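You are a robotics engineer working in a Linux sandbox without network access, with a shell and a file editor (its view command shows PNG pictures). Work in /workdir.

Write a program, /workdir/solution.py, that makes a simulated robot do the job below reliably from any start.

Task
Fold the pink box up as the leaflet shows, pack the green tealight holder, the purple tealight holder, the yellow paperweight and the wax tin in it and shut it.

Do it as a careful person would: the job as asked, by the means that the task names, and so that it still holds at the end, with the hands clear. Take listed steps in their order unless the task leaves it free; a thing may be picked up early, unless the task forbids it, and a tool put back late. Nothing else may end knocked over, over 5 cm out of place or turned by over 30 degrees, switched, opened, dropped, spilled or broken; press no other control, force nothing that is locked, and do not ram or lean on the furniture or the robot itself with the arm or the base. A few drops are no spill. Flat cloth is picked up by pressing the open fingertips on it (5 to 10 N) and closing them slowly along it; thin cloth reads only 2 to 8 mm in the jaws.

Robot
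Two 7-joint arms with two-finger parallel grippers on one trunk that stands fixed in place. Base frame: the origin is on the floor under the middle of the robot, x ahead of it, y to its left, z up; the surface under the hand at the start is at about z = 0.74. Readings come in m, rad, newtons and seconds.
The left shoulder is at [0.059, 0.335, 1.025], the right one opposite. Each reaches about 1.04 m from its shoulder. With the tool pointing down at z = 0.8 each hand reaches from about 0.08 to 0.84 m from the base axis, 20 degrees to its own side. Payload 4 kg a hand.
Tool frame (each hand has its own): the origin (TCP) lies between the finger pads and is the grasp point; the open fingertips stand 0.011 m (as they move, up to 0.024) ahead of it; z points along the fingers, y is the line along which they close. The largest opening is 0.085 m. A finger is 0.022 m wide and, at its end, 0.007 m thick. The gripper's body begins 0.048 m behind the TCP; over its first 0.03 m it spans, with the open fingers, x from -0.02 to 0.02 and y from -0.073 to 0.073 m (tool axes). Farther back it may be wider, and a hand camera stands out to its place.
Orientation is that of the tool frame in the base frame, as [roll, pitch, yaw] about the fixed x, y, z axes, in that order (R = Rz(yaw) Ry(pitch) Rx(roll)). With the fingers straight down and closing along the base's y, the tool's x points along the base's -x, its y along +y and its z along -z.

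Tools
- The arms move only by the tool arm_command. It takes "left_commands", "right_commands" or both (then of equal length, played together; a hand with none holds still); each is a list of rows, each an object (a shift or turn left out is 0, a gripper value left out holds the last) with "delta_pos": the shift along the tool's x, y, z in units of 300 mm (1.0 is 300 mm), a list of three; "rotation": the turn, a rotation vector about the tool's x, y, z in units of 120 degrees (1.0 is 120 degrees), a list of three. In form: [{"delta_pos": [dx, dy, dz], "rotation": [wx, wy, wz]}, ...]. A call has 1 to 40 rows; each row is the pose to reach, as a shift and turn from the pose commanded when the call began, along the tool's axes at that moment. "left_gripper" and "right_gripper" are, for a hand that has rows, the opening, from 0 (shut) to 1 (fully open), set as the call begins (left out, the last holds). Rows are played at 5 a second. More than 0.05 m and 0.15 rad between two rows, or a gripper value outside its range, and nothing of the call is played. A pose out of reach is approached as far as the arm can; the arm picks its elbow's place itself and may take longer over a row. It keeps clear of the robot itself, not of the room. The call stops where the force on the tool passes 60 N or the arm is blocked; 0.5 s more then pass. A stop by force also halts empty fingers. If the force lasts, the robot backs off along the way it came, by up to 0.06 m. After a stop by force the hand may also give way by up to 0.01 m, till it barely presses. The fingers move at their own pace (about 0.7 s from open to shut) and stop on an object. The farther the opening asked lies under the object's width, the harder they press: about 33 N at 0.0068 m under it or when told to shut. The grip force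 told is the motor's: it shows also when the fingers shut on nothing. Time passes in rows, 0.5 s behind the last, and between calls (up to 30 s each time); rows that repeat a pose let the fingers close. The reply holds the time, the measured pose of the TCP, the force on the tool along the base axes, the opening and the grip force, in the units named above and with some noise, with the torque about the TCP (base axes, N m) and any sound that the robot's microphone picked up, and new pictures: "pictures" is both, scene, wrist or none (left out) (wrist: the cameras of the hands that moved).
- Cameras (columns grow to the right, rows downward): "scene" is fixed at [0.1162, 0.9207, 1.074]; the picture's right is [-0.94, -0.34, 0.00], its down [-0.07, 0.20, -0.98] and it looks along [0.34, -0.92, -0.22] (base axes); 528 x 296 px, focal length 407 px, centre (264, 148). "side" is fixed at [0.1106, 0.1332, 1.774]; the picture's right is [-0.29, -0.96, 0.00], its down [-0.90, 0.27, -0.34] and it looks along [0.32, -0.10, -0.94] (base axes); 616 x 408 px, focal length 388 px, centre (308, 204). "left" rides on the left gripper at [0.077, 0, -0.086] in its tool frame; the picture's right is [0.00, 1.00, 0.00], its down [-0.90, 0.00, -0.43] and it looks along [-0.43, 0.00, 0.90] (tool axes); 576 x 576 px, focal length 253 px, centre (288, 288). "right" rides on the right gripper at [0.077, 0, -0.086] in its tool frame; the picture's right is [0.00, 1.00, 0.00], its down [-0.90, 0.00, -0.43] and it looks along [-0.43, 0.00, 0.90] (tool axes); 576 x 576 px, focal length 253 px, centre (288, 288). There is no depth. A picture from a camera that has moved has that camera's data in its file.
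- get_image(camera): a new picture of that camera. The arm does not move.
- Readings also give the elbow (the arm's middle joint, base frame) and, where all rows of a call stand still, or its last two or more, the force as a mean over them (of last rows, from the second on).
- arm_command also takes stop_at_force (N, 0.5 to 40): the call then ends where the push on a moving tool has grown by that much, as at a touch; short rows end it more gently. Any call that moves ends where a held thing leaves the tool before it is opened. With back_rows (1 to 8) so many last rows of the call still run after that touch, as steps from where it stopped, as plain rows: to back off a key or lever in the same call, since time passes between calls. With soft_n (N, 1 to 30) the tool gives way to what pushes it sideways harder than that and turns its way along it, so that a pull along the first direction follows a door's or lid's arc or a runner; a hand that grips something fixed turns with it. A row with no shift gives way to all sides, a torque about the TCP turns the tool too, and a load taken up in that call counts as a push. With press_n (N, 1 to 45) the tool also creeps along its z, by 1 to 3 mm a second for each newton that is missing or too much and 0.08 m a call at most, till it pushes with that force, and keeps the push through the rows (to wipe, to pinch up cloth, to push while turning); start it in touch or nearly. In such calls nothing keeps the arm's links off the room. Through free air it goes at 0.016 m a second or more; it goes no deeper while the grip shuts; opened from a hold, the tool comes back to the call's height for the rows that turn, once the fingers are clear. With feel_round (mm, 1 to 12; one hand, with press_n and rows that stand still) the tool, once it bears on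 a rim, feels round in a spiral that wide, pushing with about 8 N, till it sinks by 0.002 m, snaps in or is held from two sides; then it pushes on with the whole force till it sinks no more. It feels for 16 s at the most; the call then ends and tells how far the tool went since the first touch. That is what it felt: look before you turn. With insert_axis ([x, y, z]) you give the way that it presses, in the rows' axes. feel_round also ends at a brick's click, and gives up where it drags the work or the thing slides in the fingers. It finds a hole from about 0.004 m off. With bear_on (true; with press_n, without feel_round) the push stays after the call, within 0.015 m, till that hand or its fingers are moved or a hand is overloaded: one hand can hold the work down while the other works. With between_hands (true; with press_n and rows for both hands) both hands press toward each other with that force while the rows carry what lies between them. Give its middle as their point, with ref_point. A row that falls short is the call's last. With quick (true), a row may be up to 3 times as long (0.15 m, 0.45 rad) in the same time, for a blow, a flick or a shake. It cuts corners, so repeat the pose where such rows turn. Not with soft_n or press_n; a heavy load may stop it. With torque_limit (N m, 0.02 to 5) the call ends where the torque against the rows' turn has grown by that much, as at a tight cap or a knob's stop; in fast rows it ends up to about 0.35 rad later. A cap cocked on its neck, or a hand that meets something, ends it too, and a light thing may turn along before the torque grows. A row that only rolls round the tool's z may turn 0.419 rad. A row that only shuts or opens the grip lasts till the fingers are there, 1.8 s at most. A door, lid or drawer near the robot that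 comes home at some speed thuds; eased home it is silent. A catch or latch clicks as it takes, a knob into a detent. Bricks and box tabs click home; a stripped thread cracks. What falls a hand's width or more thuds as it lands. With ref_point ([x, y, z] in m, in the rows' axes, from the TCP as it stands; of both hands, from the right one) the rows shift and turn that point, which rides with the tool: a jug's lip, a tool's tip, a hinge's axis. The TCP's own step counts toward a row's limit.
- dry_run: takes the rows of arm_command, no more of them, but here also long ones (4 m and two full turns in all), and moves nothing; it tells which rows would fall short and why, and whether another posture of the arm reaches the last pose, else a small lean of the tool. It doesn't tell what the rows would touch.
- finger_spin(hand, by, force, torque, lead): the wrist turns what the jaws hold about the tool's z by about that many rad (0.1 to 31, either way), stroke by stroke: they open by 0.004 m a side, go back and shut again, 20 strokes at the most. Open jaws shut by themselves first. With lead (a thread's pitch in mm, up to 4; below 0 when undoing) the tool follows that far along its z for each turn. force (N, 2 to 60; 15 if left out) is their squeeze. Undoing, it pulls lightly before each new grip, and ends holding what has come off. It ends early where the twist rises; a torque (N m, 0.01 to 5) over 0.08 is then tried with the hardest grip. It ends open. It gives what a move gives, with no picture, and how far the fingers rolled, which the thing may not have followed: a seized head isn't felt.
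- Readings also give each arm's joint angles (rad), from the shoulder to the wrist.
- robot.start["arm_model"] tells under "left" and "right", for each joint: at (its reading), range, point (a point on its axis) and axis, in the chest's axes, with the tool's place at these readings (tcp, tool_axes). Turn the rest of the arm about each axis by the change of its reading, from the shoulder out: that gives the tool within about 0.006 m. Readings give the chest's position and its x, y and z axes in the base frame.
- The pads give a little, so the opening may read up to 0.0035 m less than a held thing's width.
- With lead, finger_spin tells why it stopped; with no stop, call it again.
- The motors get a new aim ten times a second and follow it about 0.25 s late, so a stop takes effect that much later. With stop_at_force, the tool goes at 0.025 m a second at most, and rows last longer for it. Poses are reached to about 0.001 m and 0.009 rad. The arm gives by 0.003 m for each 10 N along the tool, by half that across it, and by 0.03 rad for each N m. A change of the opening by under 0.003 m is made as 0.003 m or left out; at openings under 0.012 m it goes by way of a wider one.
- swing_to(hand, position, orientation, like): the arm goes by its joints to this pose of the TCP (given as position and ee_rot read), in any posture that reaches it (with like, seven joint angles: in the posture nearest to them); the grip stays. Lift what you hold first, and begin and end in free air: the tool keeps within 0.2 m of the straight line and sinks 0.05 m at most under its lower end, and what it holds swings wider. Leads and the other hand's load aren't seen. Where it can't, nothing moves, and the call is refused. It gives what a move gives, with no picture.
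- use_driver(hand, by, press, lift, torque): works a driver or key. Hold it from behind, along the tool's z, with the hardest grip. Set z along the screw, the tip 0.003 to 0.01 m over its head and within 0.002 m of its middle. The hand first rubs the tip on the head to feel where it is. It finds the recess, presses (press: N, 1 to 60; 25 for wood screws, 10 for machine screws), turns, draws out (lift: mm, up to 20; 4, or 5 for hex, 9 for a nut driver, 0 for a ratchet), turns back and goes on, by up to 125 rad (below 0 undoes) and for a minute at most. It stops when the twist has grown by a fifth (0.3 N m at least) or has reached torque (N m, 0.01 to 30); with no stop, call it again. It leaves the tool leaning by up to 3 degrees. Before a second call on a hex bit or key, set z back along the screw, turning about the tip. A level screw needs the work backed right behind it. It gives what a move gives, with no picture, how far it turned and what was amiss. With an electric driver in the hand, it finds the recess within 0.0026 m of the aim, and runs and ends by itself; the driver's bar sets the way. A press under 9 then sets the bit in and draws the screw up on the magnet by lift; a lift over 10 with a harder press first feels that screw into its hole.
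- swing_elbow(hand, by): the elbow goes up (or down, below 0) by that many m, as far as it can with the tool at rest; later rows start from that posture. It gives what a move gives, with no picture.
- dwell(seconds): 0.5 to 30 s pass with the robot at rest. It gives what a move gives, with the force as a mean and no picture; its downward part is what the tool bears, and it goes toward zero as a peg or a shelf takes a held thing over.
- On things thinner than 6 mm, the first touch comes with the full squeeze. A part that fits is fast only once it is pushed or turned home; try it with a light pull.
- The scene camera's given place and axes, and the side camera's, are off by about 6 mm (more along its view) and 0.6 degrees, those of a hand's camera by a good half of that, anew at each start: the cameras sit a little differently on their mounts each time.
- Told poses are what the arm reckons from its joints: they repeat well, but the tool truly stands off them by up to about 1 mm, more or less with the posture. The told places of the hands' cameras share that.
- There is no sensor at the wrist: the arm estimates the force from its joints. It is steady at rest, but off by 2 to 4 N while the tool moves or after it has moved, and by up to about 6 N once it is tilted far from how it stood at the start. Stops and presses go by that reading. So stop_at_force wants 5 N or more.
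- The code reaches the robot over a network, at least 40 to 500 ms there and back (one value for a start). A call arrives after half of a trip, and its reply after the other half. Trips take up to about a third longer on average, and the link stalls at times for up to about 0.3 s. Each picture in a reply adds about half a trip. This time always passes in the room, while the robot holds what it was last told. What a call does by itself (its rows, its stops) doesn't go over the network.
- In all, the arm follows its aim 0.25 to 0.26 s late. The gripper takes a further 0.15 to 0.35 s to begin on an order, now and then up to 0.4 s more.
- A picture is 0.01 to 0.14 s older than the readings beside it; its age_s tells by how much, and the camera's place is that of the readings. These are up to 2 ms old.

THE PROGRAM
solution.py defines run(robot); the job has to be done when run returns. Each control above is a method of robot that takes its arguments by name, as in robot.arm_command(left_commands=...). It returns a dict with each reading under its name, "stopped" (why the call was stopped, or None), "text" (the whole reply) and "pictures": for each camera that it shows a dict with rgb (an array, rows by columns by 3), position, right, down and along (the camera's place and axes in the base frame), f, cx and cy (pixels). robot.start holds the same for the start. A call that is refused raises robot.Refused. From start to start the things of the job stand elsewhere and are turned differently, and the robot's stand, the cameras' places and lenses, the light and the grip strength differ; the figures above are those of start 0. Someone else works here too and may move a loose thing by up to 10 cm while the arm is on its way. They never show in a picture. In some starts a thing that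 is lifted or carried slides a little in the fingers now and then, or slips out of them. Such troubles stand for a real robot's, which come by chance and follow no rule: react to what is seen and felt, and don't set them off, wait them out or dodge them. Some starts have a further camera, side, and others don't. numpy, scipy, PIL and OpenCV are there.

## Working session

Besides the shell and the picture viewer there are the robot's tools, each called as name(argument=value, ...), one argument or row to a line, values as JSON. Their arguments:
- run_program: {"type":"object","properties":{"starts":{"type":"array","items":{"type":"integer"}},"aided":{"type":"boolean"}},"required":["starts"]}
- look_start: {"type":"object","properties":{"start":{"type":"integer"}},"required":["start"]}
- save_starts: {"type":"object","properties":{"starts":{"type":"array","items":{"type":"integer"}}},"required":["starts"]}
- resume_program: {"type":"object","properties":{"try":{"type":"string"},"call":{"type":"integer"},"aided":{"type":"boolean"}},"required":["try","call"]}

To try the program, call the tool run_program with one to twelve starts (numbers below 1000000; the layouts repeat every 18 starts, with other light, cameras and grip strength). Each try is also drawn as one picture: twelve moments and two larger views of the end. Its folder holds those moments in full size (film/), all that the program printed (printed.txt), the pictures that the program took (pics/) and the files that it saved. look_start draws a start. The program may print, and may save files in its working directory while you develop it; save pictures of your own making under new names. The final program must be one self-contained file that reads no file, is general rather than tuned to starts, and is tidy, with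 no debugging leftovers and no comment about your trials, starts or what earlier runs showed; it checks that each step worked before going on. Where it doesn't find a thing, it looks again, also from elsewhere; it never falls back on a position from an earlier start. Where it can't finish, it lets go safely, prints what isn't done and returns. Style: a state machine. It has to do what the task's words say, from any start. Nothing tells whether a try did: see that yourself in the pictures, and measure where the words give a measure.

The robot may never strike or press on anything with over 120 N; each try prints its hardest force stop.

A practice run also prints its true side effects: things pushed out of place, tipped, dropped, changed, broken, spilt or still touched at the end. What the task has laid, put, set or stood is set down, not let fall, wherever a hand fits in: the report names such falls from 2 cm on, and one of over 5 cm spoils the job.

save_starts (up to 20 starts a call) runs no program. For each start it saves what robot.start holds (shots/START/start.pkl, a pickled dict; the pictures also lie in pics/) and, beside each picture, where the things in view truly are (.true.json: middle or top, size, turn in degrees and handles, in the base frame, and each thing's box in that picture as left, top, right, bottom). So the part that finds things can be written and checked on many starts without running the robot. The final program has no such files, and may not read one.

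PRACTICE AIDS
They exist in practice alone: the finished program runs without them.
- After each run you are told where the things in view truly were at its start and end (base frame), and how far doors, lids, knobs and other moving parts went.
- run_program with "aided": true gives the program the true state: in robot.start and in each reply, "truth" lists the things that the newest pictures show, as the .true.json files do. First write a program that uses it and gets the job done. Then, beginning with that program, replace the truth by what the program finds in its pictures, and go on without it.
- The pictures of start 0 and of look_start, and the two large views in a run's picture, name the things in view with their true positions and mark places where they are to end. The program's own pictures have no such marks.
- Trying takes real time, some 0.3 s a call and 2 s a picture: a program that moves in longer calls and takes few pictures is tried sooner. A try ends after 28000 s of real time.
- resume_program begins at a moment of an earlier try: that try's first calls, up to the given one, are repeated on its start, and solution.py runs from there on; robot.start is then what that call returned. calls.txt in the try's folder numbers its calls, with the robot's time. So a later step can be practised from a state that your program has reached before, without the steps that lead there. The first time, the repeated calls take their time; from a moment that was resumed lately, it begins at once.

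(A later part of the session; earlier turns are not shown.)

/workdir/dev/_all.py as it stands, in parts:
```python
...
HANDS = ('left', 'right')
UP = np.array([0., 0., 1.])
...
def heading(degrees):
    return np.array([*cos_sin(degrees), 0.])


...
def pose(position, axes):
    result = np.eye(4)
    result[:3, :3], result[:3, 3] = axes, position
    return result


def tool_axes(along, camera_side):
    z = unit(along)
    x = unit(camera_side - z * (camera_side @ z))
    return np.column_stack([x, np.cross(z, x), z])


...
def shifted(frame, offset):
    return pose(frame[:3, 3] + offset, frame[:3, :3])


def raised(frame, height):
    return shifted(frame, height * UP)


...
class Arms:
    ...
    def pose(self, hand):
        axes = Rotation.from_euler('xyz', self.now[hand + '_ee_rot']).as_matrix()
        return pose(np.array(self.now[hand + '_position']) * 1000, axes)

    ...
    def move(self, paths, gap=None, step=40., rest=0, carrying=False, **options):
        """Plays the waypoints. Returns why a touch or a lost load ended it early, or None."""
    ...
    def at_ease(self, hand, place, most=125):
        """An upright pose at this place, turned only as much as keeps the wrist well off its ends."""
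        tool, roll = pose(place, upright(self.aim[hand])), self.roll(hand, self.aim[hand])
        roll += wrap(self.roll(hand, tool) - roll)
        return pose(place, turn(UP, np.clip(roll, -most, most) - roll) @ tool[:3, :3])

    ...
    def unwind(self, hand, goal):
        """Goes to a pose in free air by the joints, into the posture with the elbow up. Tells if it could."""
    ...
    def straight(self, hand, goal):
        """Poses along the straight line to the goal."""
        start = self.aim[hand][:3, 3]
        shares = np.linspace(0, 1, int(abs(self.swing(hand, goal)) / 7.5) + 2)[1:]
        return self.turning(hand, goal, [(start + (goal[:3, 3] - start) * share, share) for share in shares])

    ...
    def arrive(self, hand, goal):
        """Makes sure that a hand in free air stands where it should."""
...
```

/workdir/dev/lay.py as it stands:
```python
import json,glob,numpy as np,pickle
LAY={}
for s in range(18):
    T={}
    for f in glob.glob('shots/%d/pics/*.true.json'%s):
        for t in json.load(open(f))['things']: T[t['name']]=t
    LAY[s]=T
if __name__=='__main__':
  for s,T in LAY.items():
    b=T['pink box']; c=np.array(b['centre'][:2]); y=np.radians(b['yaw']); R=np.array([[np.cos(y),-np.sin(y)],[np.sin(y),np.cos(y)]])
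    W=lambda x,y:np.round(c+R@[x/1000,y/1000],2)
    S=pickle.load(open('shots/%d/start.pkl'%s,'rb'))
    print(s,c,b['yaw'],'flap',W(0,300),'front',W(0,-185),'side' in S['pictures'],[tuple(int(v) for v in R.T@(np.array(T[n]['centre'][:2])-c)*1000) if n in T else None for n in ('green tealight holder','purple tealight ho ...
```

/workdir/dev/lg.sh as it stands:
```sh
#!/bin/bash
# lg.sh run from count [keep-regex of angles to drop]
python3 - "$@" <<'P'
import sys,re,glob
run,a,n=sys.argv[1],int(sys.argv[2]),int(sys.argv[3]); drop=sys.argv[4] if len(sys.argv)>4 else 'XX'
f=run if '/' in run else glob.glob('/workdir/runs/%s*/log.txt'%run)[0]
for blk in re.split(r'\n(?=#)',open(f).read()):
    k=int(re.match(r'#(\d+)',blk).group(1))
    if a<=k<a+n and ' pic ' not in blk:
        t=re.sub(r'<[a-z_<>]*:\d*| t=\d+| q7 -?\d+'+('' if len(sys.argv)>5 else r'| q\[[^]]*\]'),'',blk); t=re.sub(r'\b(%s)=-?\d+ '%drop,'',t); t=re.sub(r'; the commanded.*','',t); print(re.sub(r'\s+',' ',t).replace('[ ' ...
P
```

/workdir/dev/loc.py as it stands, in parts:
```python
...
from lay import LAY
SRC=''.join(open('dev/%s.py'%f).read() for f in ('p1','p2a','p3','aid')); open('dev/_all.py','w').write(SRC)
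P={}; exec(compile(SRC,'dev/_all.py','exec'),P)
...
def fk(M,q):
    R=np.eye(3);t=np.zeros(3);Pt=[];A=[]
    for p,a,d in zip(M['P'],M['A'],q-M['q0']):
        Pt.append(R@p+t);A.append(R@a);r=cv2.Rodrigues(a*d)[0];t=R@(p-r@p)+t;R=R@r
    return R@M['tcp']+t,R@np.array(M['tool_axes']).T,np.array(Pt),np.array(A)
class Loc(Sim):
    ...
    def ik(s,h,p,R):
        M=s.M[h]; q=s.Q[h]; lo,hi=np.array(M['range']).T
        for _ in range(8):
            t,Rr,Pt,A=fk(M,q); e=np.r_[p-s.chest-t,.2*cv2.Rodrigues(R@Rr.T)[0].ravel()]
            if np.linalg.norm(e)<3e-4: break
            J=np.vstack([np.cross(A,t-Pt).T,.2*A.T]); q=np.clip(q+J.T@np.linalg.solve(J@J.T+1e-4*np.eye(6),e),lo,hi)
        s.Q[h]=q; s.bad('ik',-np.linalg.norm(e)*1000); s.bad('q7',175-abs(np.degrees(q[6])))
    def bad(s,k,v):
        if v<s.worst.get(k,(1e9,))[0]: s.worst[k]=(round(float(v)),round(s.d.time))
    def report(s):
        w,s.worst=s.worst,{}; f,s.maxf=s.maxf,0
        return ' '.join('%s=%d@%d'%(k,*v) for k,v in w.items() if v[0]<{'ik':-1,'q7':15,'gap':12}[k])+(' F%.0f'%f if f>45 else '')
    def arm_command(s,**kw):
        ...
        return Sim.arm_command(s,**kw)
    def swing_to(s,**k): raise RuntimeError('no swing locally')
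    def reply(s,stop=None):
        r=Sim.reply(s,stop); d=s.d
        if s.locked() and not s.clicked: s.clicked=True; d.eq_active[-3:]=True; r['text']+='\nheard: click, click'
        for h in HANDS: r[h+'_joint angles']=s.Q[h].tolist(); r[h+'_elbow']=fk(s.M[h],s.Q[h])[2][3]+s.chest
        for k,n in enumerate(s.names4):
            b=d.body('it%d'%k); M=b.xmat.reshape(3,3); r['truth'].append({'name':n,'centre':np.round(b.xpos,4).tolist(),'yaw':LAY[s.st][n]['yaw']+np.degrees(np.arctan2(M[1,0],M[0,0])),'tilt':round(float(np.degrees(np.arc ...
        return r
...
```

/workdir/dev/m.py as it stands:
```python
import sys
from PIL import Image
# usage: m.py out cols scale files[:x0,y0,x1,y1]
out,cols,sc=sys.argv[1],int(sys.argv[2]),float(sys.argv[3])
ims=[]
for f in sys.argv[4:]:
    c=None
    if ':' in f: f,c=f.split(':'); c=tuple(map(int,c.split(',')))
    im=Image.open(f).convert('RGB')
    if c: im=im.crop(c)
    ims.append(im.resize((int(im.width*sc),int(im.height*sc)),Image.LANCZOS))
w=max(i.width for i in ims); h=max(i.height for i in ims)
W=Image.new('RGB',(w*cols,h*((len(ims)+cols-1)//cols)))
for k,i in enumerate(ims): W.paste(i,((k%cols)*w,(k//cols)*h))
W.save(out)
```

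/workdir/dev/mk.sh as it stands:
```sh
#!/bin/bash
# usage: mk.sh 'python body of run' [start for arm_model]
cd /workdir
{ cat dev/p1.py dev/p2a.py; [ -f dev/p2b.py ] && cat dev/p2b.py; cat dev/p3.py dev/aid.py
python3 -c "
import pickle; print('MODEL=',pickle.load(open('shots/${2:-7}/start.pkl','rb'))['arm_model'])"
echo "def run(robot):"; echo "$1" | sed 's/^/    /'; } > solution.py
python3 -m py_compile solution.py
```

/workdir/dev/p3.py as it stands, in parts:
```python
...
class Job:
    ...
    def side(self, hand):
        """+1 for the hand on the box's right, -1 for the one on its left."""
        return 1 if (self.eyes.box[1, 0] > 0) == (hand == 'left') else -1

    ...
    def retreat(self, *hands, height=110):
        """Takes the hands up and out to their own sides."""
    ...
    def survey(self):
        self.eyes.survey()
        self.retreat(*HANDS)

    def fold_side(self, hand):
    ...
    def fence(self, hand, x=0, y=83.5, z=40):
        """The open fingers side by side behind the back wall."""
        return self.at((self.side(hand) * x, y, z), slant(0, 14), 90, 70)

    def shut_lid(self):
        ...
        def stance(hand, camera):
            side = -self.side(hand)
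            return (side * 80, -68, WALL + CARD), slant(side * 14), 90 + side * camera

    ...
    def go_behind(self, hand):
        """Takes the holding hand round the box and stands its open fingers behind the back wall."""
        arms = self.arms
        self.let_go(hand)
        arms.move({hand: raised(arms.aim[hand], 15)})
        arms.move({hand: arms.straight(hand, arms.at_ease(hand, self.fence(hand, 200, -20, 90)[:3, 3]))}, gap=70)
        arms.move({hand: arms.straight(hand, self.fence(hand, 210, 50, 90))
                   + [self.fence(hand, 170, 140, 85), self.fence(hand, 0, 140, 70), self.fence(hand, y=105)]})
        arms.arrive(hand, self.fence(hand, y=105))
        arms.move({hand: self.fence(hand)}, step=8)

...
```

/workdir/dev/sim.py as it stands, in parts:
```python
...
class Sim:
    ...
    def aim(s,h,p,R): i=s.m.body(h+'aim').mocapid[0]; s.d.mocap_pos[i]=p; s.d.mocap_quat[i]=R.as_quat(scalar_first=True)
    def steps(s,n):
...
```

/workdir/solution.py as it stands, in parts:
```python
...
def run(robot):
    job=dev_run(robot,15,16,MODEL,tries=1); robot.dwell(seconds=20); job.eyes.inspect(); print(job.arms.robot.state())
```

```bash
cd /workdir && python3 - <<'E'
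s=open('dev/p3.py').read()
old=s[s.index("        arms.move({hand: raised(arms.aim[hand], 15)})\n        arms.move({hand: arms.straight(hand, arms.at_ease(hand, self.fence(hand, 200, -20, 90)"):s.index("        arms.arrive(hand, self.fence(hand, y=105))")]
new='''        away = shifted(arms.aim[hand], self.eyes.box[:3, :3] @ (self.side(hand) * 60, -15, 8))
        arms.move({hand: away})
        arms.move({hand: arms.straight(hand, arms.at_ease(hand, self.fence(hand, 215, -50, 90)[:3, 3]))}, gap=70)
        arms.move({hand: arms.straight(hand, self.fence(hand, 220, 50, 90))
                   + [self.fence(hand, 170, 140, 85), self.fence(hand, 0, 140, 70), self.fence(hand, y=105)]})
'''
s=s.replace(old,new); open('dev/p3.py','w').write(s)
E
python3 dev/loc.py 15 15 7 && dev/lg.sh dev/loc7.log 1 60 'Ls|Rs|LF|RF|LB|RB|fw|top|in'
```

```text
=== start 7
15 #26 t=47  
[('gre', [33.0, 27.0, 14.0], 0), ('pur', [33.0, -27.0, 14.0], 0), ('yel', [-35.0, -24.0, 12.0], 0), ('wax', [-35.0, 30.0, 12.0], 0)]
11 s
#3 travel:319 | r35 [68.7 -70. 90.7] F[0 0 0] g0.4 bw=34 flap=57 Lw=91 Rw=91 [0.391, 0.0443, 0.7415] -103.0 0
#5 approach:478 | r1 [68.7 -70. 90.7] F[0 0 0] g0.4 bw=34 flap=57 Lw=91 Rw=91 [0.391, 0.0443, 0.7415] -103.0 0
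#6 bear:484 | r1 [68.7 -70. 61. ] F[0 0 0] g0.4 bw=34 flap=57 Lw=91 Rw=91 [0.391, 0.0443, 0.7415] -103.0 0
#7 bear:488 | r6 [68.8 -69.9 54.3] F[0 0 21] g0.4 bw=34 flap=57 Lw=91 Rw=91 [0.391, 0.0443, 0.7415] -103.0 0
#8 travel:319 | l36 [-12. 206.4 167.7] F[0 0 0] g61.2 bw=34 flap=57 Lw=91 Rw=91 [0.3909, 0.0443, 0.7415] -103.0 0
#10 approach:478 | l1 [-12. 206.4 167.7] F[0 0 0] g61.2 bw=34 flap=57 Lw=91 Rw=91 [0.3909, 0.0443, 0.7415] -103.0 0
#11 follow:903 | l2 [-12. 206.4 87.7] F[0 0 0] g61.2 bw=34 flap=57 Lw=91 Rw=91 [0.3909, 0.0443, 0.7415] -103.0 0
#12 follow:903 | l32 [-12. -19.4 151.1] F[0 1 1] g61.4 bw=91 lid=31 flap=56 Lw=91 Rw=91 [0.3908, 0.0444, 0.7415] -102.9 0
#13 let_go:502 | r3 [68.9 -70.1 60. ] F[0 0 -1] g0.4 bw=91 lid=31 flap=49 Lw=91 Rw=91 [0.3907, 0.0444, 0.7415] -102.9 0
#14 go_behind:934 | r2 [128.8 -85. 68.3] F[0 0 0] g0.4 bw=91 lid=31 flap=57 Lw=91 Rw=91 [0.3907, 0.0444, 0.7415] -102.9 0
#15 go_behind:935 | r3 [215. -46. 89.3] F[0 0 0] g69.4 bw=91 lid=31 flap=57 Lw=91 Rw=91 [0.3907, 0.0444, 0.7415] -102.9 0
#16 go_behind:936 | r18 [-0. 105. 39.8] F[0 0 0] g69.4 bw=91 lid=31 flap=57 Lw=91 Rw=91 [0.3907, 0.0445, 0.7415] -102.9 0
#17 go_behind:939 | r3 [0. 83.5 39.8] F[0 0 0] g69.4 bw=91 lid=31 flap=57 Lw=91 Rw=91 [0.3907, 0.0445, 0.7415] -102.9 0
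#18 follow:903 | l7 [-12. -65.8 99.2] F[0 0 1] g61.3 bw=90 lid=66 flap=57 Lw=91 Rw=91 [0.3907, 0.0445, 0.7415] -102.9 0
#19 follow:903 | l4 [-12. -40.7 88.4] F[0 -1 2] g61.3 bw=89 lid=67 flap=63 Lw=91 Rw=91 [0.3908, 0.0445, 0.7415] -102.9 0
#20 follow:903 | l7 [-12. -22. 77.2] F[0 -5 2] g61.7 bw=86 lid=72 flap=104 Lw=91 Rw=91 [0.3907, 0.0445, 0.7415] -103.0 0
#21 follow:903 | l9 [-12.1 -27.3 62.6] F[0 3 4] g63.8 bw=91 lid=75 flap=106 Lw=91 Rw=91 [0.3906, 0.0446, 0.7415] -102.9 0
#22 follow:903 | l6 [-12. -36.3 53.8] F[0 3 6] g61.6 bw=90 lid=91 flap=89 Lw=91 Rw=91 [0.39, 0.0447, 0.7415] -102.9 0
#23 shut_lid:925 | l4 [-12. -37.9 70.7] F[0 0 0] g61.2 bw=88 lid=92 flap=87 Lw=91 Rw=91 [0.3898, 0.0448, 0.7415] -103.0 0
#24 shut_lid:926 | l2 [-12. -37.9 120.7] F[0 0 0] g61.2 | r2 [0. 105. 39.8] F[0 0 0] g69.4 bw=88 lid=92 flap=87 Lw=91 Rw=91 [0.3898, 0.0448, 0.7415] -103.0 0
#25 lift:261 | l2 [-12. -37.9 120.7] F[0 0 0] g61.2 | r2 [0. 105. 110.] F[0 0 0] g69.4 bw=88 lid=92 flap=87 Lw=91 Rw=91 [0.3898, 0.0448, 0.7415] -103.0 0
#26 retreat:515 | l6 [-250.1 -27.9 131.2] F[0 0 0] g61.2 | r6 [237. 84.6 133.4] F[0 0 0] g69.4 bw=88 lid=92 flap=87 Lw=91 Rw=91 [0.3898, 0.0448, 0.7415] -103.0 0 
```

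```bash
cd /workdir && sed -i 's/return (side \* 80, -68, WALL + CARD), slant(side \* 14), 90 + side \* camera/return (side * 80, -68, WALL + CARD), slant(side * 17), 90 + side * camera/' dev/p3.py && dev/mk.sh 'job=dev_run(robot,15,16,MODEL,tries=1)
robot.dwell(seconds=5); job.eyes.track("left"); print(job.arms.robot.state())' && tail -5 solution.py | cut -c1-200
```

```text
    return job
MODEL= {'left': {'at': [-0.51609, 0.47927, -1.03655, 1.5495, 0.41905, 1.35507, 2.57558], 'range': [[-3.05433, 3.05433], [-2.19911, 2.19911], [-3.05433, 3.05433], [0.03491, 2.53073], [-3.05433, 3.05433
def run(robot):
    job=dev_run(robot,15,16,MODEL,tries=1)
    robot.dwell(seconds=5); job.eyes.track("left"); print(job.arms.robot.state())
```

resume_program(
  try="040_start7",
  call=321,
  aided=true,
)

```text
start 7: the program ran to its end; ended at 688 s after 33 calls; force stops 0; side effects: none; picture: runs/043_start7/film.png
truly, at the start (base frame, m): pink box middle [0.427, 0.036, 0.741], turned -103.0 degrees; green tealight holder middle [0.514, 0.244, 0.751], turned 124.0 degrees; pink box inside top [0.429, 0.035, 0.743], turned -103.0 degrees; purple tealight holder middle [0.476, -0.268, 0.751], turned -67.0 degrees; yellow paperweight middle [0.383, -0.204, 0.749], turned 157.0 degrees; wax tin middle [0.367, 0.279, 0.749], turned -1.0 degrees; pink box right back ear middle [0.495, -0.094, 0.741], turned to 0.0 degrees (shut 90.0, open 0.0); pink box right lid wing middle [0.59, -0.106, 0.741], turned to 0.0 degrees (shut 90.0, open 0.0); pink box left side middle [0.453, 0.144, 0.741], turned to 0.0 degrees (shut 90.0, open 0.0); pink box left front ear middle [0.358, 0.166, 0.741], turned to -0.0 degrees (shut 90.0, open 0.0); pink box left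 back ear middle [0.546, 0.122, 0.741], turned to 0.0 degrees (shut 90.0, open 0.0); pink box right side middle [0.402, -0.073, 0.741], turned to 0.0 degrees (shut 90.0, open 0.0); pink box back wall middle [0.521, 0.014, 0.741], turned to -0.0 degrees (shut 90.0, open 0.0); pink box lid middle [0.61, -0.007, 0.741], turned to 0.0 degrees (shut 90.0, open 0.0); pink box left lid wing middle [0.635, 0.09, 0.741], turned to 0.0 degrees (shut 90.0, open 0.0); pink box lid flap middle [0.694, -0.027, 0.741], turned to 0.0 degrees (shut 90.0, open 0.0)
truly, at the end (base frame, m): pink box middle [0.39, 0.046, 0.741], turned -103.0 degrees; green tealight holder middle [0.41, 0.005, 0.754], turned -143.0 degrees; pink box inside top [0.392, 0.045, 0.743], turned -103.0 degrees; purple tealight holder middle [0.356, 0.019, 0.754], turned 176.0 degrees; yellow paperweight middle [0.375, 0.086, 0.752], turned 168.0 degrees; wax tin middle [0.429, 0.071, 0.752], turned 2.0 degrees; pink box left side middle [0.41, 0.13, 0.766], turned to 89.5 degrees (shut 90.0, open 0.0); pink box left lid wing middle [0.412, 0.125, 0.769], turned to 89.2 degrees (shut 90.0, open 0.0); pink box right side middle [0.371, -0.039, 0.766], turned to 89.5 degrees (shut 90.0, open 0.0); pink box right lid wing middle [0.375, -0.035, 0.769], turned to 89.8 degrees (shut 90.0, open 0.0); pink box right back ear middle [0.444, -0.028, 0.766], turned to 89.5 degrees (shut 90.0, open 0.0); pink box back wall middle [0.461, 0.029, 0.766], turned to 88.8 degrees (shut 90.0, open 0.0); pink box lid middle [0.396, 0.044, 0.788], turned to 93.3 degrees (shut 90.0, open 0.0); pink box wall top middle [0.324, 0.061, 0.791], turned to 82.8 degrees (shut 90.0, open 0.0); pink box inner wall middle [0.327, 0.06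, 0.767], turned to 96.3 degrees (shut 90.0, open 0.0); pink box lid flap middle [0.331, 0.059, 0.765], turned to 86.6 degrees (shut 90.0, open 0.0)
truly, parts that move: pink box right back ear turns from 90 (shut) to 0 (open) degrees: 0 at the start, 0 to 91.7 on the way, 89.5 at the end; pink box right lid wing turns from 90 (shut) to 0 (open) degrees: 0 at the start, 0 to 93.7 on the way, 89.8 at the end; pink box left side turns from 90 (shut) to 0 (open) degrees: 0 at the start, 0 to 89.5 on the way, 89.5 at the end; pink box left front ear turns from 90 (shut) to 0 (open) degrees: -0 at the start, -0 to -0 on the way, -0 at the end; pink box left back ear turns from 90 (shut) to 0 (open) degrees: 0 at the start, 0 to 91.8 on the way, 89.5 at the end; pink box right side turns from 90 (shut) to 0 (open) degrees: 0 at the start, 0 to 89.5 on the way, 89.5 at the end; pink box back wall turns from 90 (shut) to 0 (open) degrees: -0 at the start, -0 to 90.5 on the way, 88.8 at the end; pink box lid turns from 90 (shut) to 0 (open) degrees: 0 at the start, 0 to 93.3 on the way, 93.3 at the end
15 #29 t=681  
16 #31 t=681 Ls=90 Rs=90 RF=90 LB=90 RB=90 fw=90 top=83 in=96 bw=89 lid=93 flap=87 Lw=89 Rw=90 [0.39, 0.046, 0.741] -103.0 0 
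[('gre', [35.0, 29.0, 14.0], 0), ('pur', [34.0, -27.0, 14.0], 0), ('yel', [-36.0, -24.0, 12.0], 0), ('wax', [-33.0, 32.0, 12.0], 0)]
Ls=90 Rs=90 RF=90 LB=90 RB=90 fw=90 top=83 in=96 bw=89 lid=93 flap=87 Lw=89 Rw=90 [0.39, 0.046, 0.741] -103.0 0
```

View /workdir/runs/043_start7/film.png

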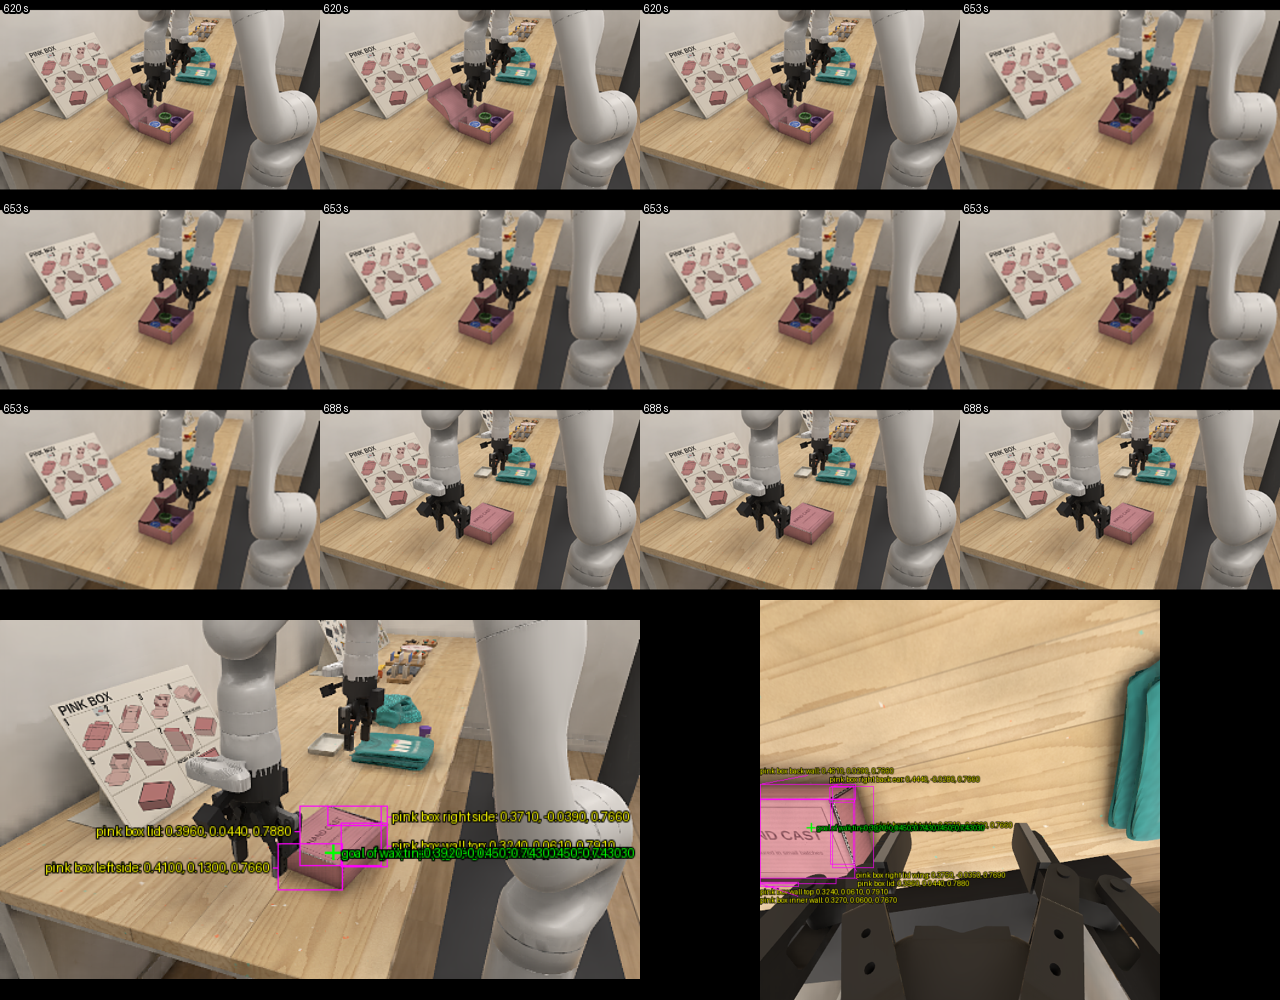

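```bash
cd /workdir && dev/lg.sh 043 1 60 'Ls|Rs|LF|RF|LB|RB|fw|top|in'
```

```text
#3 travel:319 | r35 [68.9 -68. 92.3] F[1 0 0] g0.0 bw=30 Lw=89 Rw=90 [0.393, 0.044, 0.741] -103.0 0
#5 approach:478 | r1 [69. -67.9 92.1] F[1 0 0] g0.0 bw=30 Lw=89 Rw=90 [0.393, 0.044, 0.741] -103.0 0
#6 bear:484 | r1 [69.6 -67.6 62.2] F[2 0 2] g0.0 bw=30 Lw=89 Rw=90 [0.393, 0.044, 0.741] -103.0 0
#7 bear:488 | r6 [69.5 -67.6 55.4] F[-2 0 23] g0.0 bw=30 Lw=89 Rw=90 [0.393, 0.044, 0.742] -103.0 0
#8 lift:261 | l1 [-248.1 -31.4 157.5] F[0 0 -1] g50.7 bw=30 Lw=89 Rw=90 [0.393, 0.044, 0.742] -103.0 0
#9 travel:319 | l13 [-10.6 211.6 155. ] F[0 0 0] g61.5 bw=30 flap=55 Lw=89 Rw=90 [0.393, 0.044, 0.742] -103.0 0
#10 arrive:329 | l3 [-11.6 213.2 157.3] F[0 1 0] g61.5 bw=30 flap=55 Lw=89 Rw=90 [0.393, 0.044, 0.742] -103.0 0
#12 approach:478 | l1 [-11.6 213.2 157.4] F[0 1 0] g61.5 bw=30 flap=55 Lw=89 Rw=90 [0.393, 0.044, 0.742] -103.0 0
#13 follow:903 | l2 [-10.7 213.7 77.9] F[0 0 0] g61.9 bw=30 flap=55 Lw=89 Rw=90 [0.393, 0.044, 0.742] -103.0 0
#14 follow:903 | l34 [-12.5 -19.3 150.5] F[-1 2 1] g61.9 bw=30 lid=30 flap=55 Lw=89 Rw=94 [0.392, 0.045, 0.742] -103.0 0
#15 let_go:502 | r3 [70.1 -66.9 62.1] F[2 -1 0] g0.0 bw=30 lid=30 flap=55 Lw=89 Rw=90 [0.391, 0.045, 0.741] -102.0 0
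#16 go_behind:934 | r2 [129.7 -82.3 70.2] F[1 2 -2] g0.0 bw=30 lid=30 flap=55 Lw=89 Rw=90 [0.391, 0.045, 0.741] -103.0 0
#17 go_behind:935 | r4 [215. -46.3 90.1] F[1 -1 -1] g70.4 bw=30 lid=30 flap=55 Lw=89 Rw=90 [0.391, 0.045, 0.741] -102.0 0
#18 go_behind:936 | r21 [0.4 105.5 41.4] F[2 -1 2] g70.4 bw=90 lid=29 flap=55 Lw=89 Rw=90 [0.389, 0.046, 0.741] -102.0 0
#19 go_behind:939 | r3 [-0.4 83.9 41.9] F[1 1 0] g70.4 bw=90 lid=29 flap=55 Lw=89 Rw=90 [0.389, 0.046, 0.741] -102.0 0
#20 follow:903 | l7 [-13.1 -65.7 99. ] F[-1 1 0] g61.9 bw=90 lid=64 flap=55 Lw=89 Rw=90 [0.389, 0.046, 0.741] -102.0 0
#21 follow:903 | l4 [-12.5 -40.2 87.9] F[1 -1 1] g62.6 bw=85 lid=71 flap=62 Lw=89 Rw=90 [0.39, 0.045, 0.741] -102.0 0
#22 follow:903 | l7 [-13.1 -20.5 76.3] F[-1 -4 2] g62.9 bw=85 lid=73 flap=109 Lw=89 Rw=90 [0.39, 0.045, 0.741] -103.0 0
#23 follow:903 | l9 [-12.9 -26.9 62.7] F[-1 -1 3] g63.9 bw=86 lid=82 flap=102 Lw=89 Rw=90 [0.39, 0.046, 0.741] -103.0 0
#24 follow:903 | l6 [-12. -35. 53.2] F[0 1 1] g61.9 bw=90 lid=91 flap=89 Lw=89 Rw=90 [0.39, 0.046, 0.741] -103.0 0 ! stopped in row 5 (left hand): the held thing left the tool
#25 follow:903 | l3 [-11.8 -37.4 52. ] F[0 1 3] g62.6 bw=90 lid=92 flap=89 Lw=89 Rw=90 [0.39, 0.046, 0.741] -103.0 0
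#26 shut_lid:925 | l4 [-12.7 -38.4 70.7] F[0 0 -1] g61.9 bw=89 lid=93 flap=87 Lw=89 Rw=90 [0.39, 0.046, 0.741] -103.0 0
#27 shut_lid:926 | l2 [-12.3 -38.4 120.9] F[0 1 0] g61.5 | r2 [0.1 105.4 41.5] F[1 -1 1] g70.4 bw=89 lid=93 flap=87 Lw=89 Rw=90 [0.39, 0.046, 0.741] -103.0 0
#28 lift:261 | l2 [-12.4 -38.6 120.2] F[0 1 0] g61.5 | r2 [-0.7 105.1 110.8] F[1 0 2] g70.4 bw=89 lid=93 flap=87 Lw=89 Rw=90 [0.39, 0.046, 0.741] -103.0 0
#29 retreat:515 | l7 [-251. -30.5 131.2] F[0 0 0] g61.5 | r7 [237.4 81.7 135.3] F[0 1 -1] g70.4 bw=89 lid=93 flap=87 Lw=89 Rw=90 [0.39, 0.046, 0.741] -103.0 0
```

```bash
cd /workdir && python3 - <<'E'
s=open('dev/loc.py').read()
s=s.replace("    def swing_to(s,**k): raise RuntimeError('no swing locally')\n",'''    def swing_to(s,hand,position,orientation,like):
        p=np.array(position); R=Rot.from_euler('xyz',orientation); M=s.M[hand]; best=None; w=dict(s.worst)
        for q7 in (0,-1.6,1.6):
            d=p-s.chest-M['P'][1]; s.Q[hand]=np.array([-np.arctan2(d[1],d[0]),*like[1:6],q7])
            for _ in range(8): s.ik(hand,p,R.as_matrix())
            t,Rr,_,_=fk(M,s.Q[hand]); c=np.linalg.norm(t+s.chest-p)*100+np.abs(Rr-R.as_matrix()).sum()*10+np.linalg.norm(s.Q[hand]-like)
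            if best is None or c<best[0]: best=(c,s.Q[hand].copy())
        s.Q[hand]=best[1]; s.worst=w; a,A=s.cmd[hand]; dR=(A.inv()*R).as_rotvec()
        for t in np.linspace(0,1,100): s.cmd[hand]=(a*(1-t)+p*t,A*Rot.from_rotvec(dR*t)); s.aim(hand,*s.cmd[hand]); s.steps(10)
        s.steps(200); return s.reply()
''')
s=s.replace("s.bad('q7',175-abs(np.degrees(q[6])))","s.bad('q7',175-abs(np.degrees(q[6]))); s.bad('q6',np.degrees(q[5]))").replace("{'ik':-1,'q7':15,'gap':12}","{'ik':-1,'q7':15,'gap':12,'q6':5}")
s=s.replace("SRC=''.join(open('dev/%s.py'%f).read() for f in ('p1','p2a','p3','aid'))","SRC=''.join(open('dev/%s.py'%f).read() for f in ('p1','p2a','p3','aid'))")
open('dev/loc.py','w').write(s)
s=open('dev/p3.py').read()
s=s.replace('''        self.eyes.survey()
        self.retreat(*HANDS)
''','''        for hand, side in zip(HANDS, (1, -1)):
            self.arms.unwind(hand, pose([430, side * 260, 1020], tool_axes(-UP, heading(0))))
        self.eyes.survey()
        self.retreat(*HANDS)
''')
open('dev/p3.py','w').write(s)
E
(python3 dev/loc.py 0 15 0 1 2 3 4 5 6 8 9 > dev/out_a.txt 2>&1 &) ; (sleep 2; python3 dev/loc.py 0 15 10 11 12 13 14 15 16 17 > dev/out_b.txt 2>&1 &) ; sleep 3
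python3 - <<'E'
import json,glob
for r in sorted(glob.glob('/workdir/runs/0[34]*/looks.jsonl')):
    L=[json.loads(l) for l in open(r)]
    print(r.split('/')[-2],len(L),len(glob.glob(r.replace('looks.jsonl','pics/*.png'))),[(l['n'],l['cam'][0]) for l in L])
E
ls runs/031_start7/pics | head -8
```

```text
031_start7 21 25 [(1, 'l'), (2, 'r'), (6, 'r'), (11, 'l'), (22, 'l'), (27, 'l'), (32, 'r'), (43, 'r'), (48, 'l'), (53, 'r'), (59, 'r'), (61, 'r'), (67, 'r'), (72, 'r'), (77, 'l'), (83, 'l'), (85, 'l'), (91, 'l'), (96, 'l'), (101, 'r'), (111, 'r')]
032_start7 5 5 [(1, 'l'), (2, 'r'), (4, 'l'), (10, 'r'), (21, 'r')]
033_start7 5 5 [(1, 'l'), (2, 'r'), (4, 'l'), (9, 'r'), (19, 'r')]
034_start7 2 2 [(1, 'l'), (2, 'r')]
035_start7 2 2 [(1, 'l'), (2, 'r')]
036_start7 17 17 [(1, 'l'), (2, 'r'), (4, 'l'), (9, 'r'), (19, 'r'), (29, 'r'), (55, 'l'), (60, 'l'), (64, 'r'), (69, 'l'), (80, 'l'), (85, 'l'), (91, 'r'), (102, 'r'), (107, 'l'), (114, 'r'), (125, 'r')]
037_start7 11 11 [(1, 'l'), (2, 'r'), (4, 'l'), (10, 'r'), (21, 'r'), (26, 'r'), (31, 'l'), (40, 'l'), (45, 'l'), (53, 'l'), (59, 'l')]
038_start7 5 5 [(1, 'l'), (2, 'r'), (4, 'r'), (9, 'l'), (18, 'l')]
039_start7 2 2 [(1, 'l'), (2, 'r')]
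040_start7 14 14 [(1, 'l'), (2, 'r'), (8, 'l'), (16, 'l'), (22, 'l'), (26, 'r'), (34, 'r'), (40, 'r'), (44, 'r'), (52, 'r'), (58, 'r'), (62, 'l'), (70, 'l'), (76, 'l')]
041_start7 6 6 [(1, 'l'), (2, 'r'), (4, 'r'), (11, 'l'), (29, 'l'), (30, 'r')]
042_start7 16 16 [(1, 'l'), (2, 'r'), (3, 'r'), (4, 'l'), (6, 'r'), (7, 'l'), (10, 'r'), (11, 'l'), (13, 'r'), (14, 'l'), (16, 'r'), (17, 'l'), (19, 'r'), (20, 'l'), (23, 'r'), (24, 'l')]
043_start7 7 7 [(1, 'l'), (2, 'r'), (4, 'r'), (11, 'l'), (30, 'l'), (31, 'r'), (32, 'l')]
000_left.json
000_left.png
000_right.json
000_right.png
000_scene.json
000_scene.png
000_side.json
000_side.png
```

```bash
cd /workdir && cat > dev/looks.py <<'E'
import json,glob,numpy as np
from PIL import Image
def load(f):
    c=json.load(open(f.replace('.png','.json'))); c={k:np.array(v) for k,v in c.items()}; c['rgb']=np.array(Image.open(f).convert('RGB')); return c
def looks(run):
    out=[]
    for d in sorted(glob.glob('/workdir/runs/%s*'%run)):
        try: L=[json.loads(l) for l in open(d+'/looks.jsonl')]
        except FileNotFoundError: continue
        F=sorted(f for f in glob.glob(d+'/pics/*.png') if '/000_' not in f)
        assert len(F)==len(L),(d,len(F),len(L))
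        for l,f in zip(L,F): l['file']=f; out.append(l)
    return out
E
python3 - <<'E'
import sys; sys.path.insert(0,'dev')
from looks import *
import subprocess
L=looks('031'); F=[l['file'] for l in L if l['n'] in (6,11,22,43,48,53,59,67,91,96,101,111)]
subprocess.run(['python3','dev/m.py','dev/a.png','4','0.7']+[f+':0,0,576,470' for f in F])
E
```

```text
(no output)
```

View /workdir/dev/a.png

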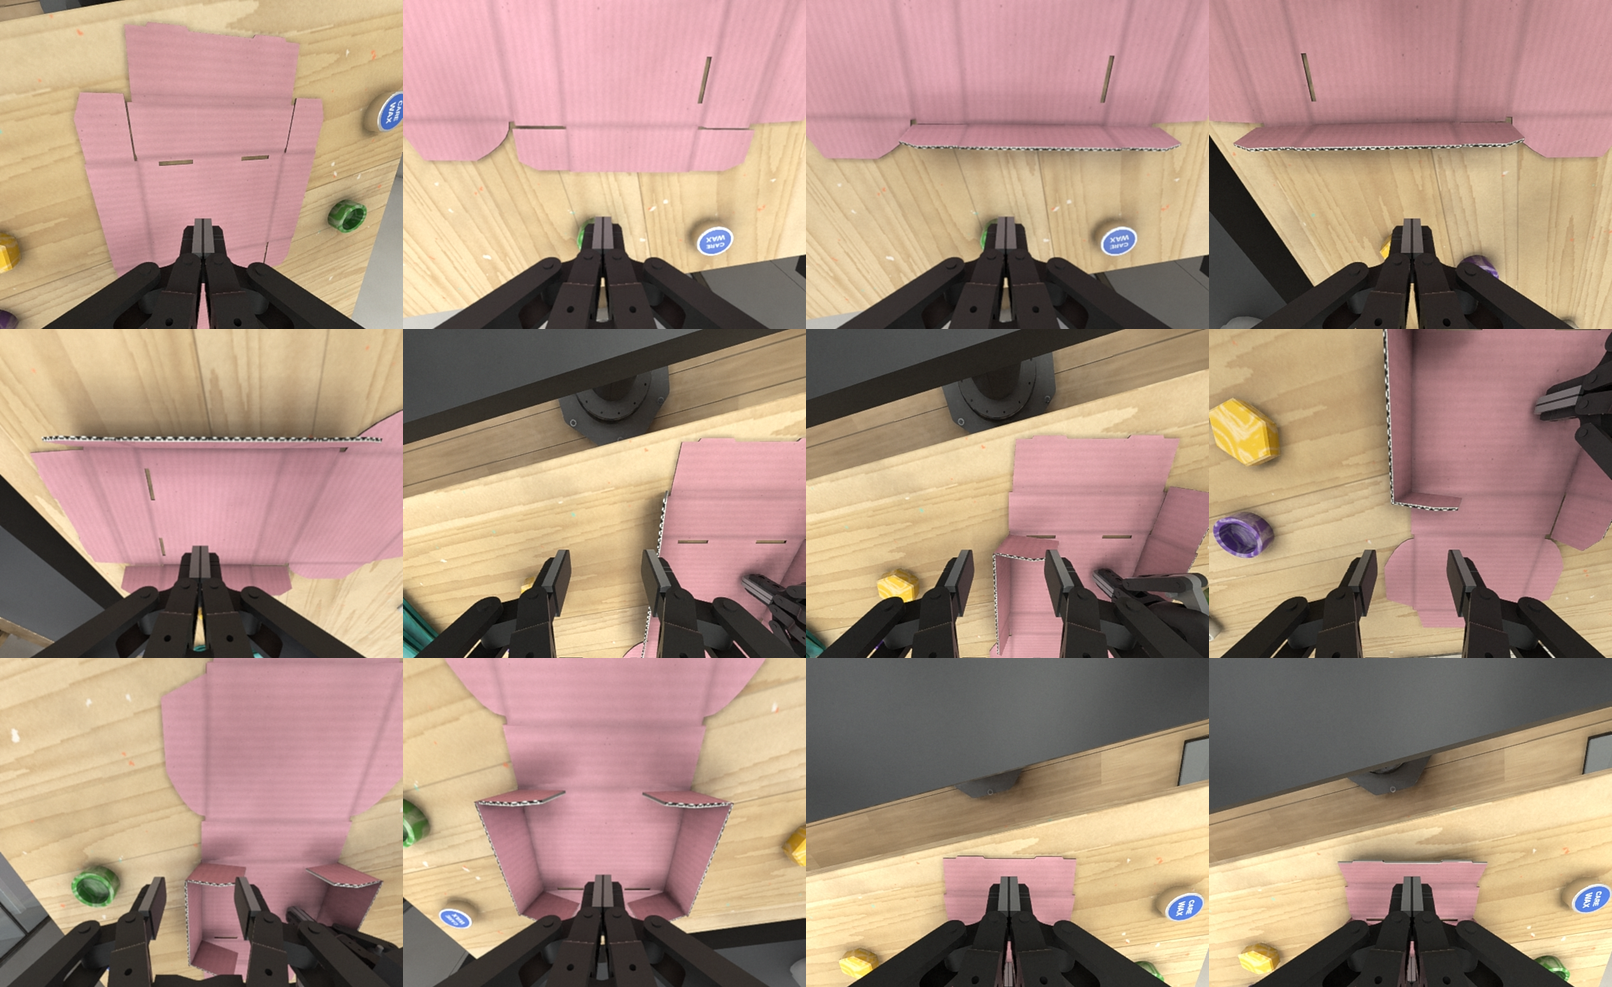

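```bash
cd /workdir && python3 - <<'E'
import sys; sys.path.insert(0,'dev')
from looks import *
import subprocess
F=[l['file'] for r,ns in (('036',(29,55,64,69,80)),('037',(10,21,26,31,45)),('040',(8,16,76)),('043',(4,11,31))) for l in looks(r) if l['n'] in ns]
subprocess.run(['python3','dev/m.py','dev/a.png','4','0.65']+[f+':0,0,576,470' for f in F])
E
cat dev/out_a.txt dev/out_b.txt | cut -c1-200
```

```text
(no output)
```

View /workdir/dev/a.png

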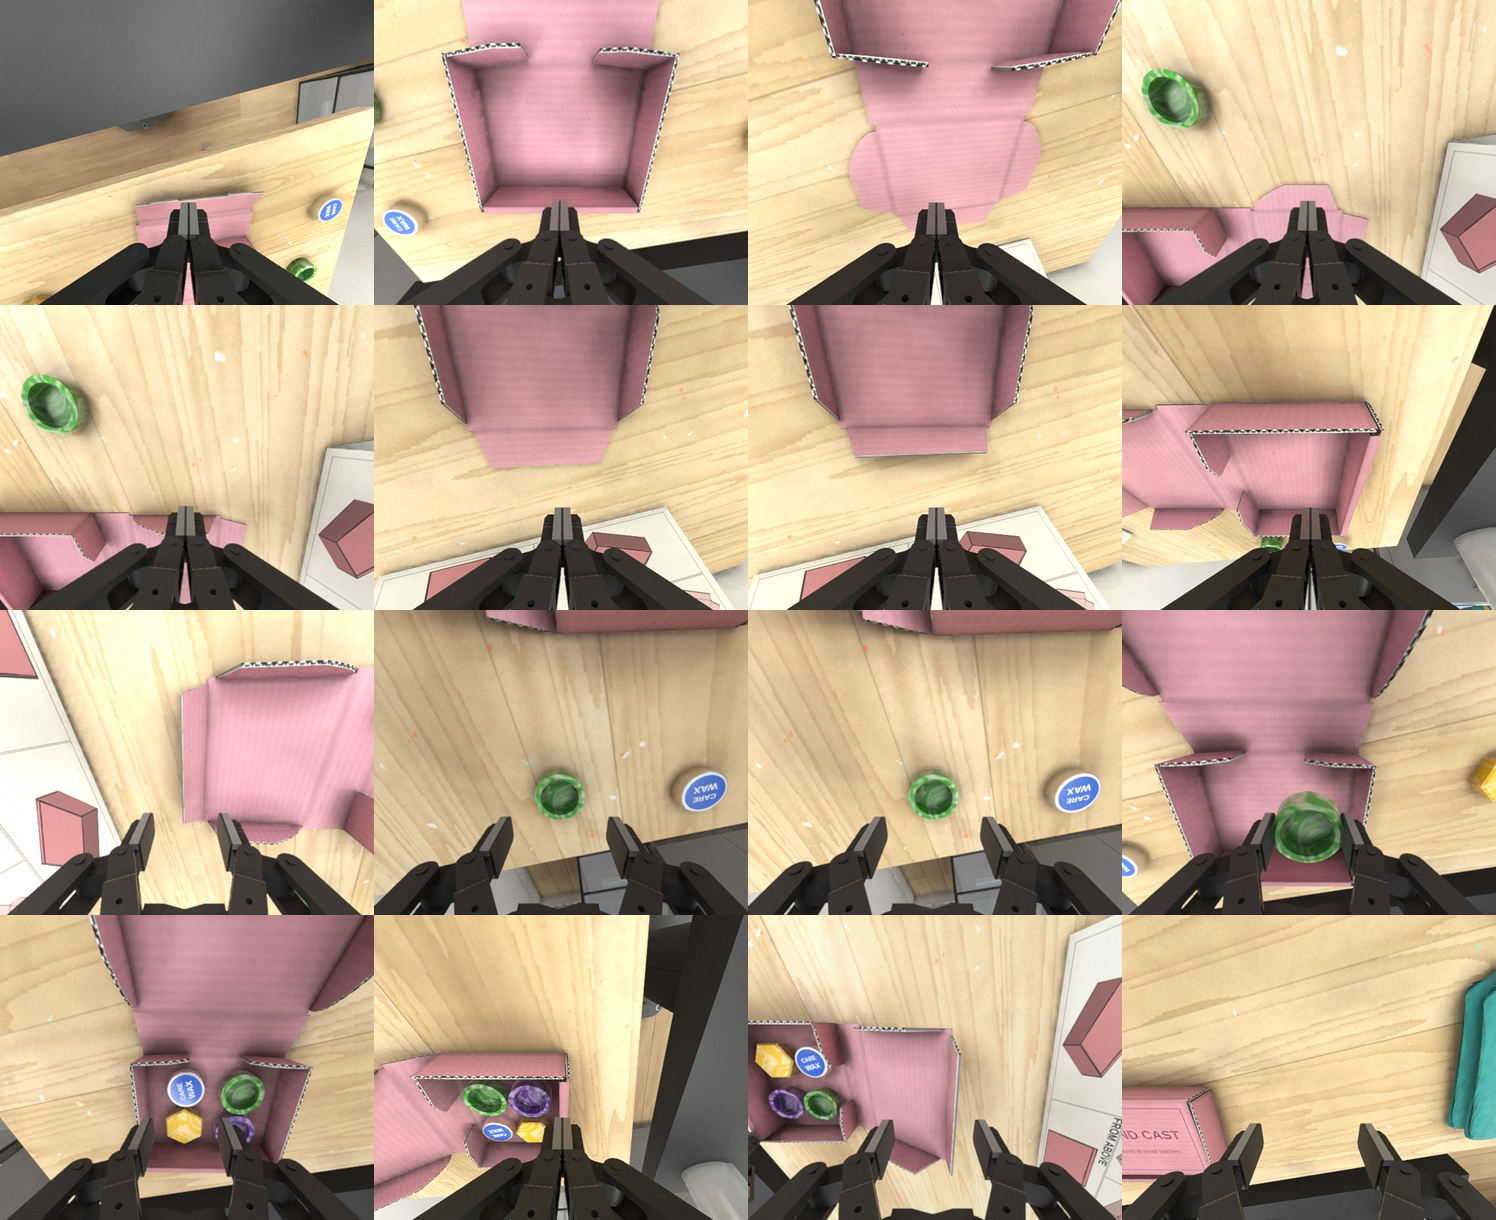

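```bash
cd /workdir && cat dev/out_a.txt dev/out_b.txt | cut -c1-200; python3 - <<'E'
import sys; sys.path.insert(0,'dev')
from looks import *
from lay import LAY
import cv2
np.set_printoptions(precision=2,suppress=True,linewidth=200)
def at(c,P,r=3):
    d=np.array(P)-c['position']; z=d@c['along']; u=int(c['cx']+c['f']*(d@c['right'])/z); v=int(c['cy']+c['f']*(d@c['down'])/z)
    if not(r<u<576-r and r<v<300): return None
    return np.median(c['rgb'][v-r:v+r+1,u-r:u+r+1].reshape(-1,3),0)
ims=[]
for s in range(18):
    T=LAY[s]; b=T['pink box']; y=np.radians(b['yaw']); R=np.array([[np.cos(y),-np.sin(y),0],[np.sin(y),np.cos(y),0],[0,0,1]])
    for h in ('left','right'):
        c=load('shots/%d/pics/000_%s.png'%(s,h)); ims.append(cv2.resize(c['rgb'][:400],(230,160),interpolation=cv2.INTER_AREA))
Image.fromarray(np.vstack([np.hstack(ims[k:k+6]) for k in range(0,36,6)])).save('dev/a.png')
E
```

```text
=== start 0
0 #6 t=7  
1 #27 t=42  
2 #48 t=78  
3 #72 t=113  ik=-63@89
4 #96 t=144 Ls=67 Rs=67 LF=88 RF=88 LB=88 RB=88 [0.5806, 0.0912, 0.7415] 104.0 0 
  !#137 seat_tabs:694<lock_front:675<dev_run:1042 heard: click, click
5 #145 t=219 Ls=89 Rs=89 LF=90 RF=90 LB=88 RB=88 fw=89 top=89 in=90 [0.5819, 0.0916, 0.7415] 104.0 0 
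6 #145 t=219  
7 #166 t=255  
8 #187 t=288  
9 #208 t=324  
10 #227 t=353 Ls=89 Rs=89 LF=90 RF=90 LB=88 RB=88 fw=89 top=88 in=91 bw=38 flap=55 Lw=91 Rw=91 [0.5806, 0.0938, 0.7415] 104.7 0 
11 #245 t=372  
12 pack the purple tealight holder #261 TROUBLE the purple tealight holder does not lie in the box Ls=89 Rs=89 LF=90 RF=90 LB=88 RB=87 fw=89 top=88 in=91 bw=38 flap=55 Lw=91 Rw=91 [1.0584, 0.3526, 0.7
98 s
=== start 10
0 #6 t=7  
1 #27 t=42  
2 #48 t=82  
3 #72 t=115  
4 #96 t=150 Ls=67 Rs=67 LF=88 RF=88 LB=88 RB=88 [0.5101, 0.0364, 0.7415] -84.0 0 
  !#137 seat_tabs:694<lock_front:675<dev_run:1042 heard: click, click
5 #145 t=223 Ls=89 Rs=89 LF=90 RF=90 LB=88 RB=88 fw=89 top=89 in=90 [0.5084, 0.0363, 0.7415] -84.1 0 
6 #154 t=236  
7 #175 t=273  
8 #196 t=307  
9 #218 t=350  ik=-2@313 q7=0@313
10 #237 t=377 Ls=89 Rs=89 LF=90 RF=90 LB=88 RB=88 fw=89 top=87 in=91 bw=38 flap=55 Lw=91 Rw=91 [0.41, 0.0224, 0.7415] -83.1 0 
11 #255 t=397  
12 #273 t=422  
13 #291 t=444  
14 #309 t=463  
15 #334 t=510  
[('gre', [33.0, 29.0, 14.0], 0), ('pur', [33.0, -26.0, 14.0], 0), ('yel', [-35.0, -24.0, 12.0], 0), ('wax', [-35.0, 30.0, 12.0], 0)]
138 s
```

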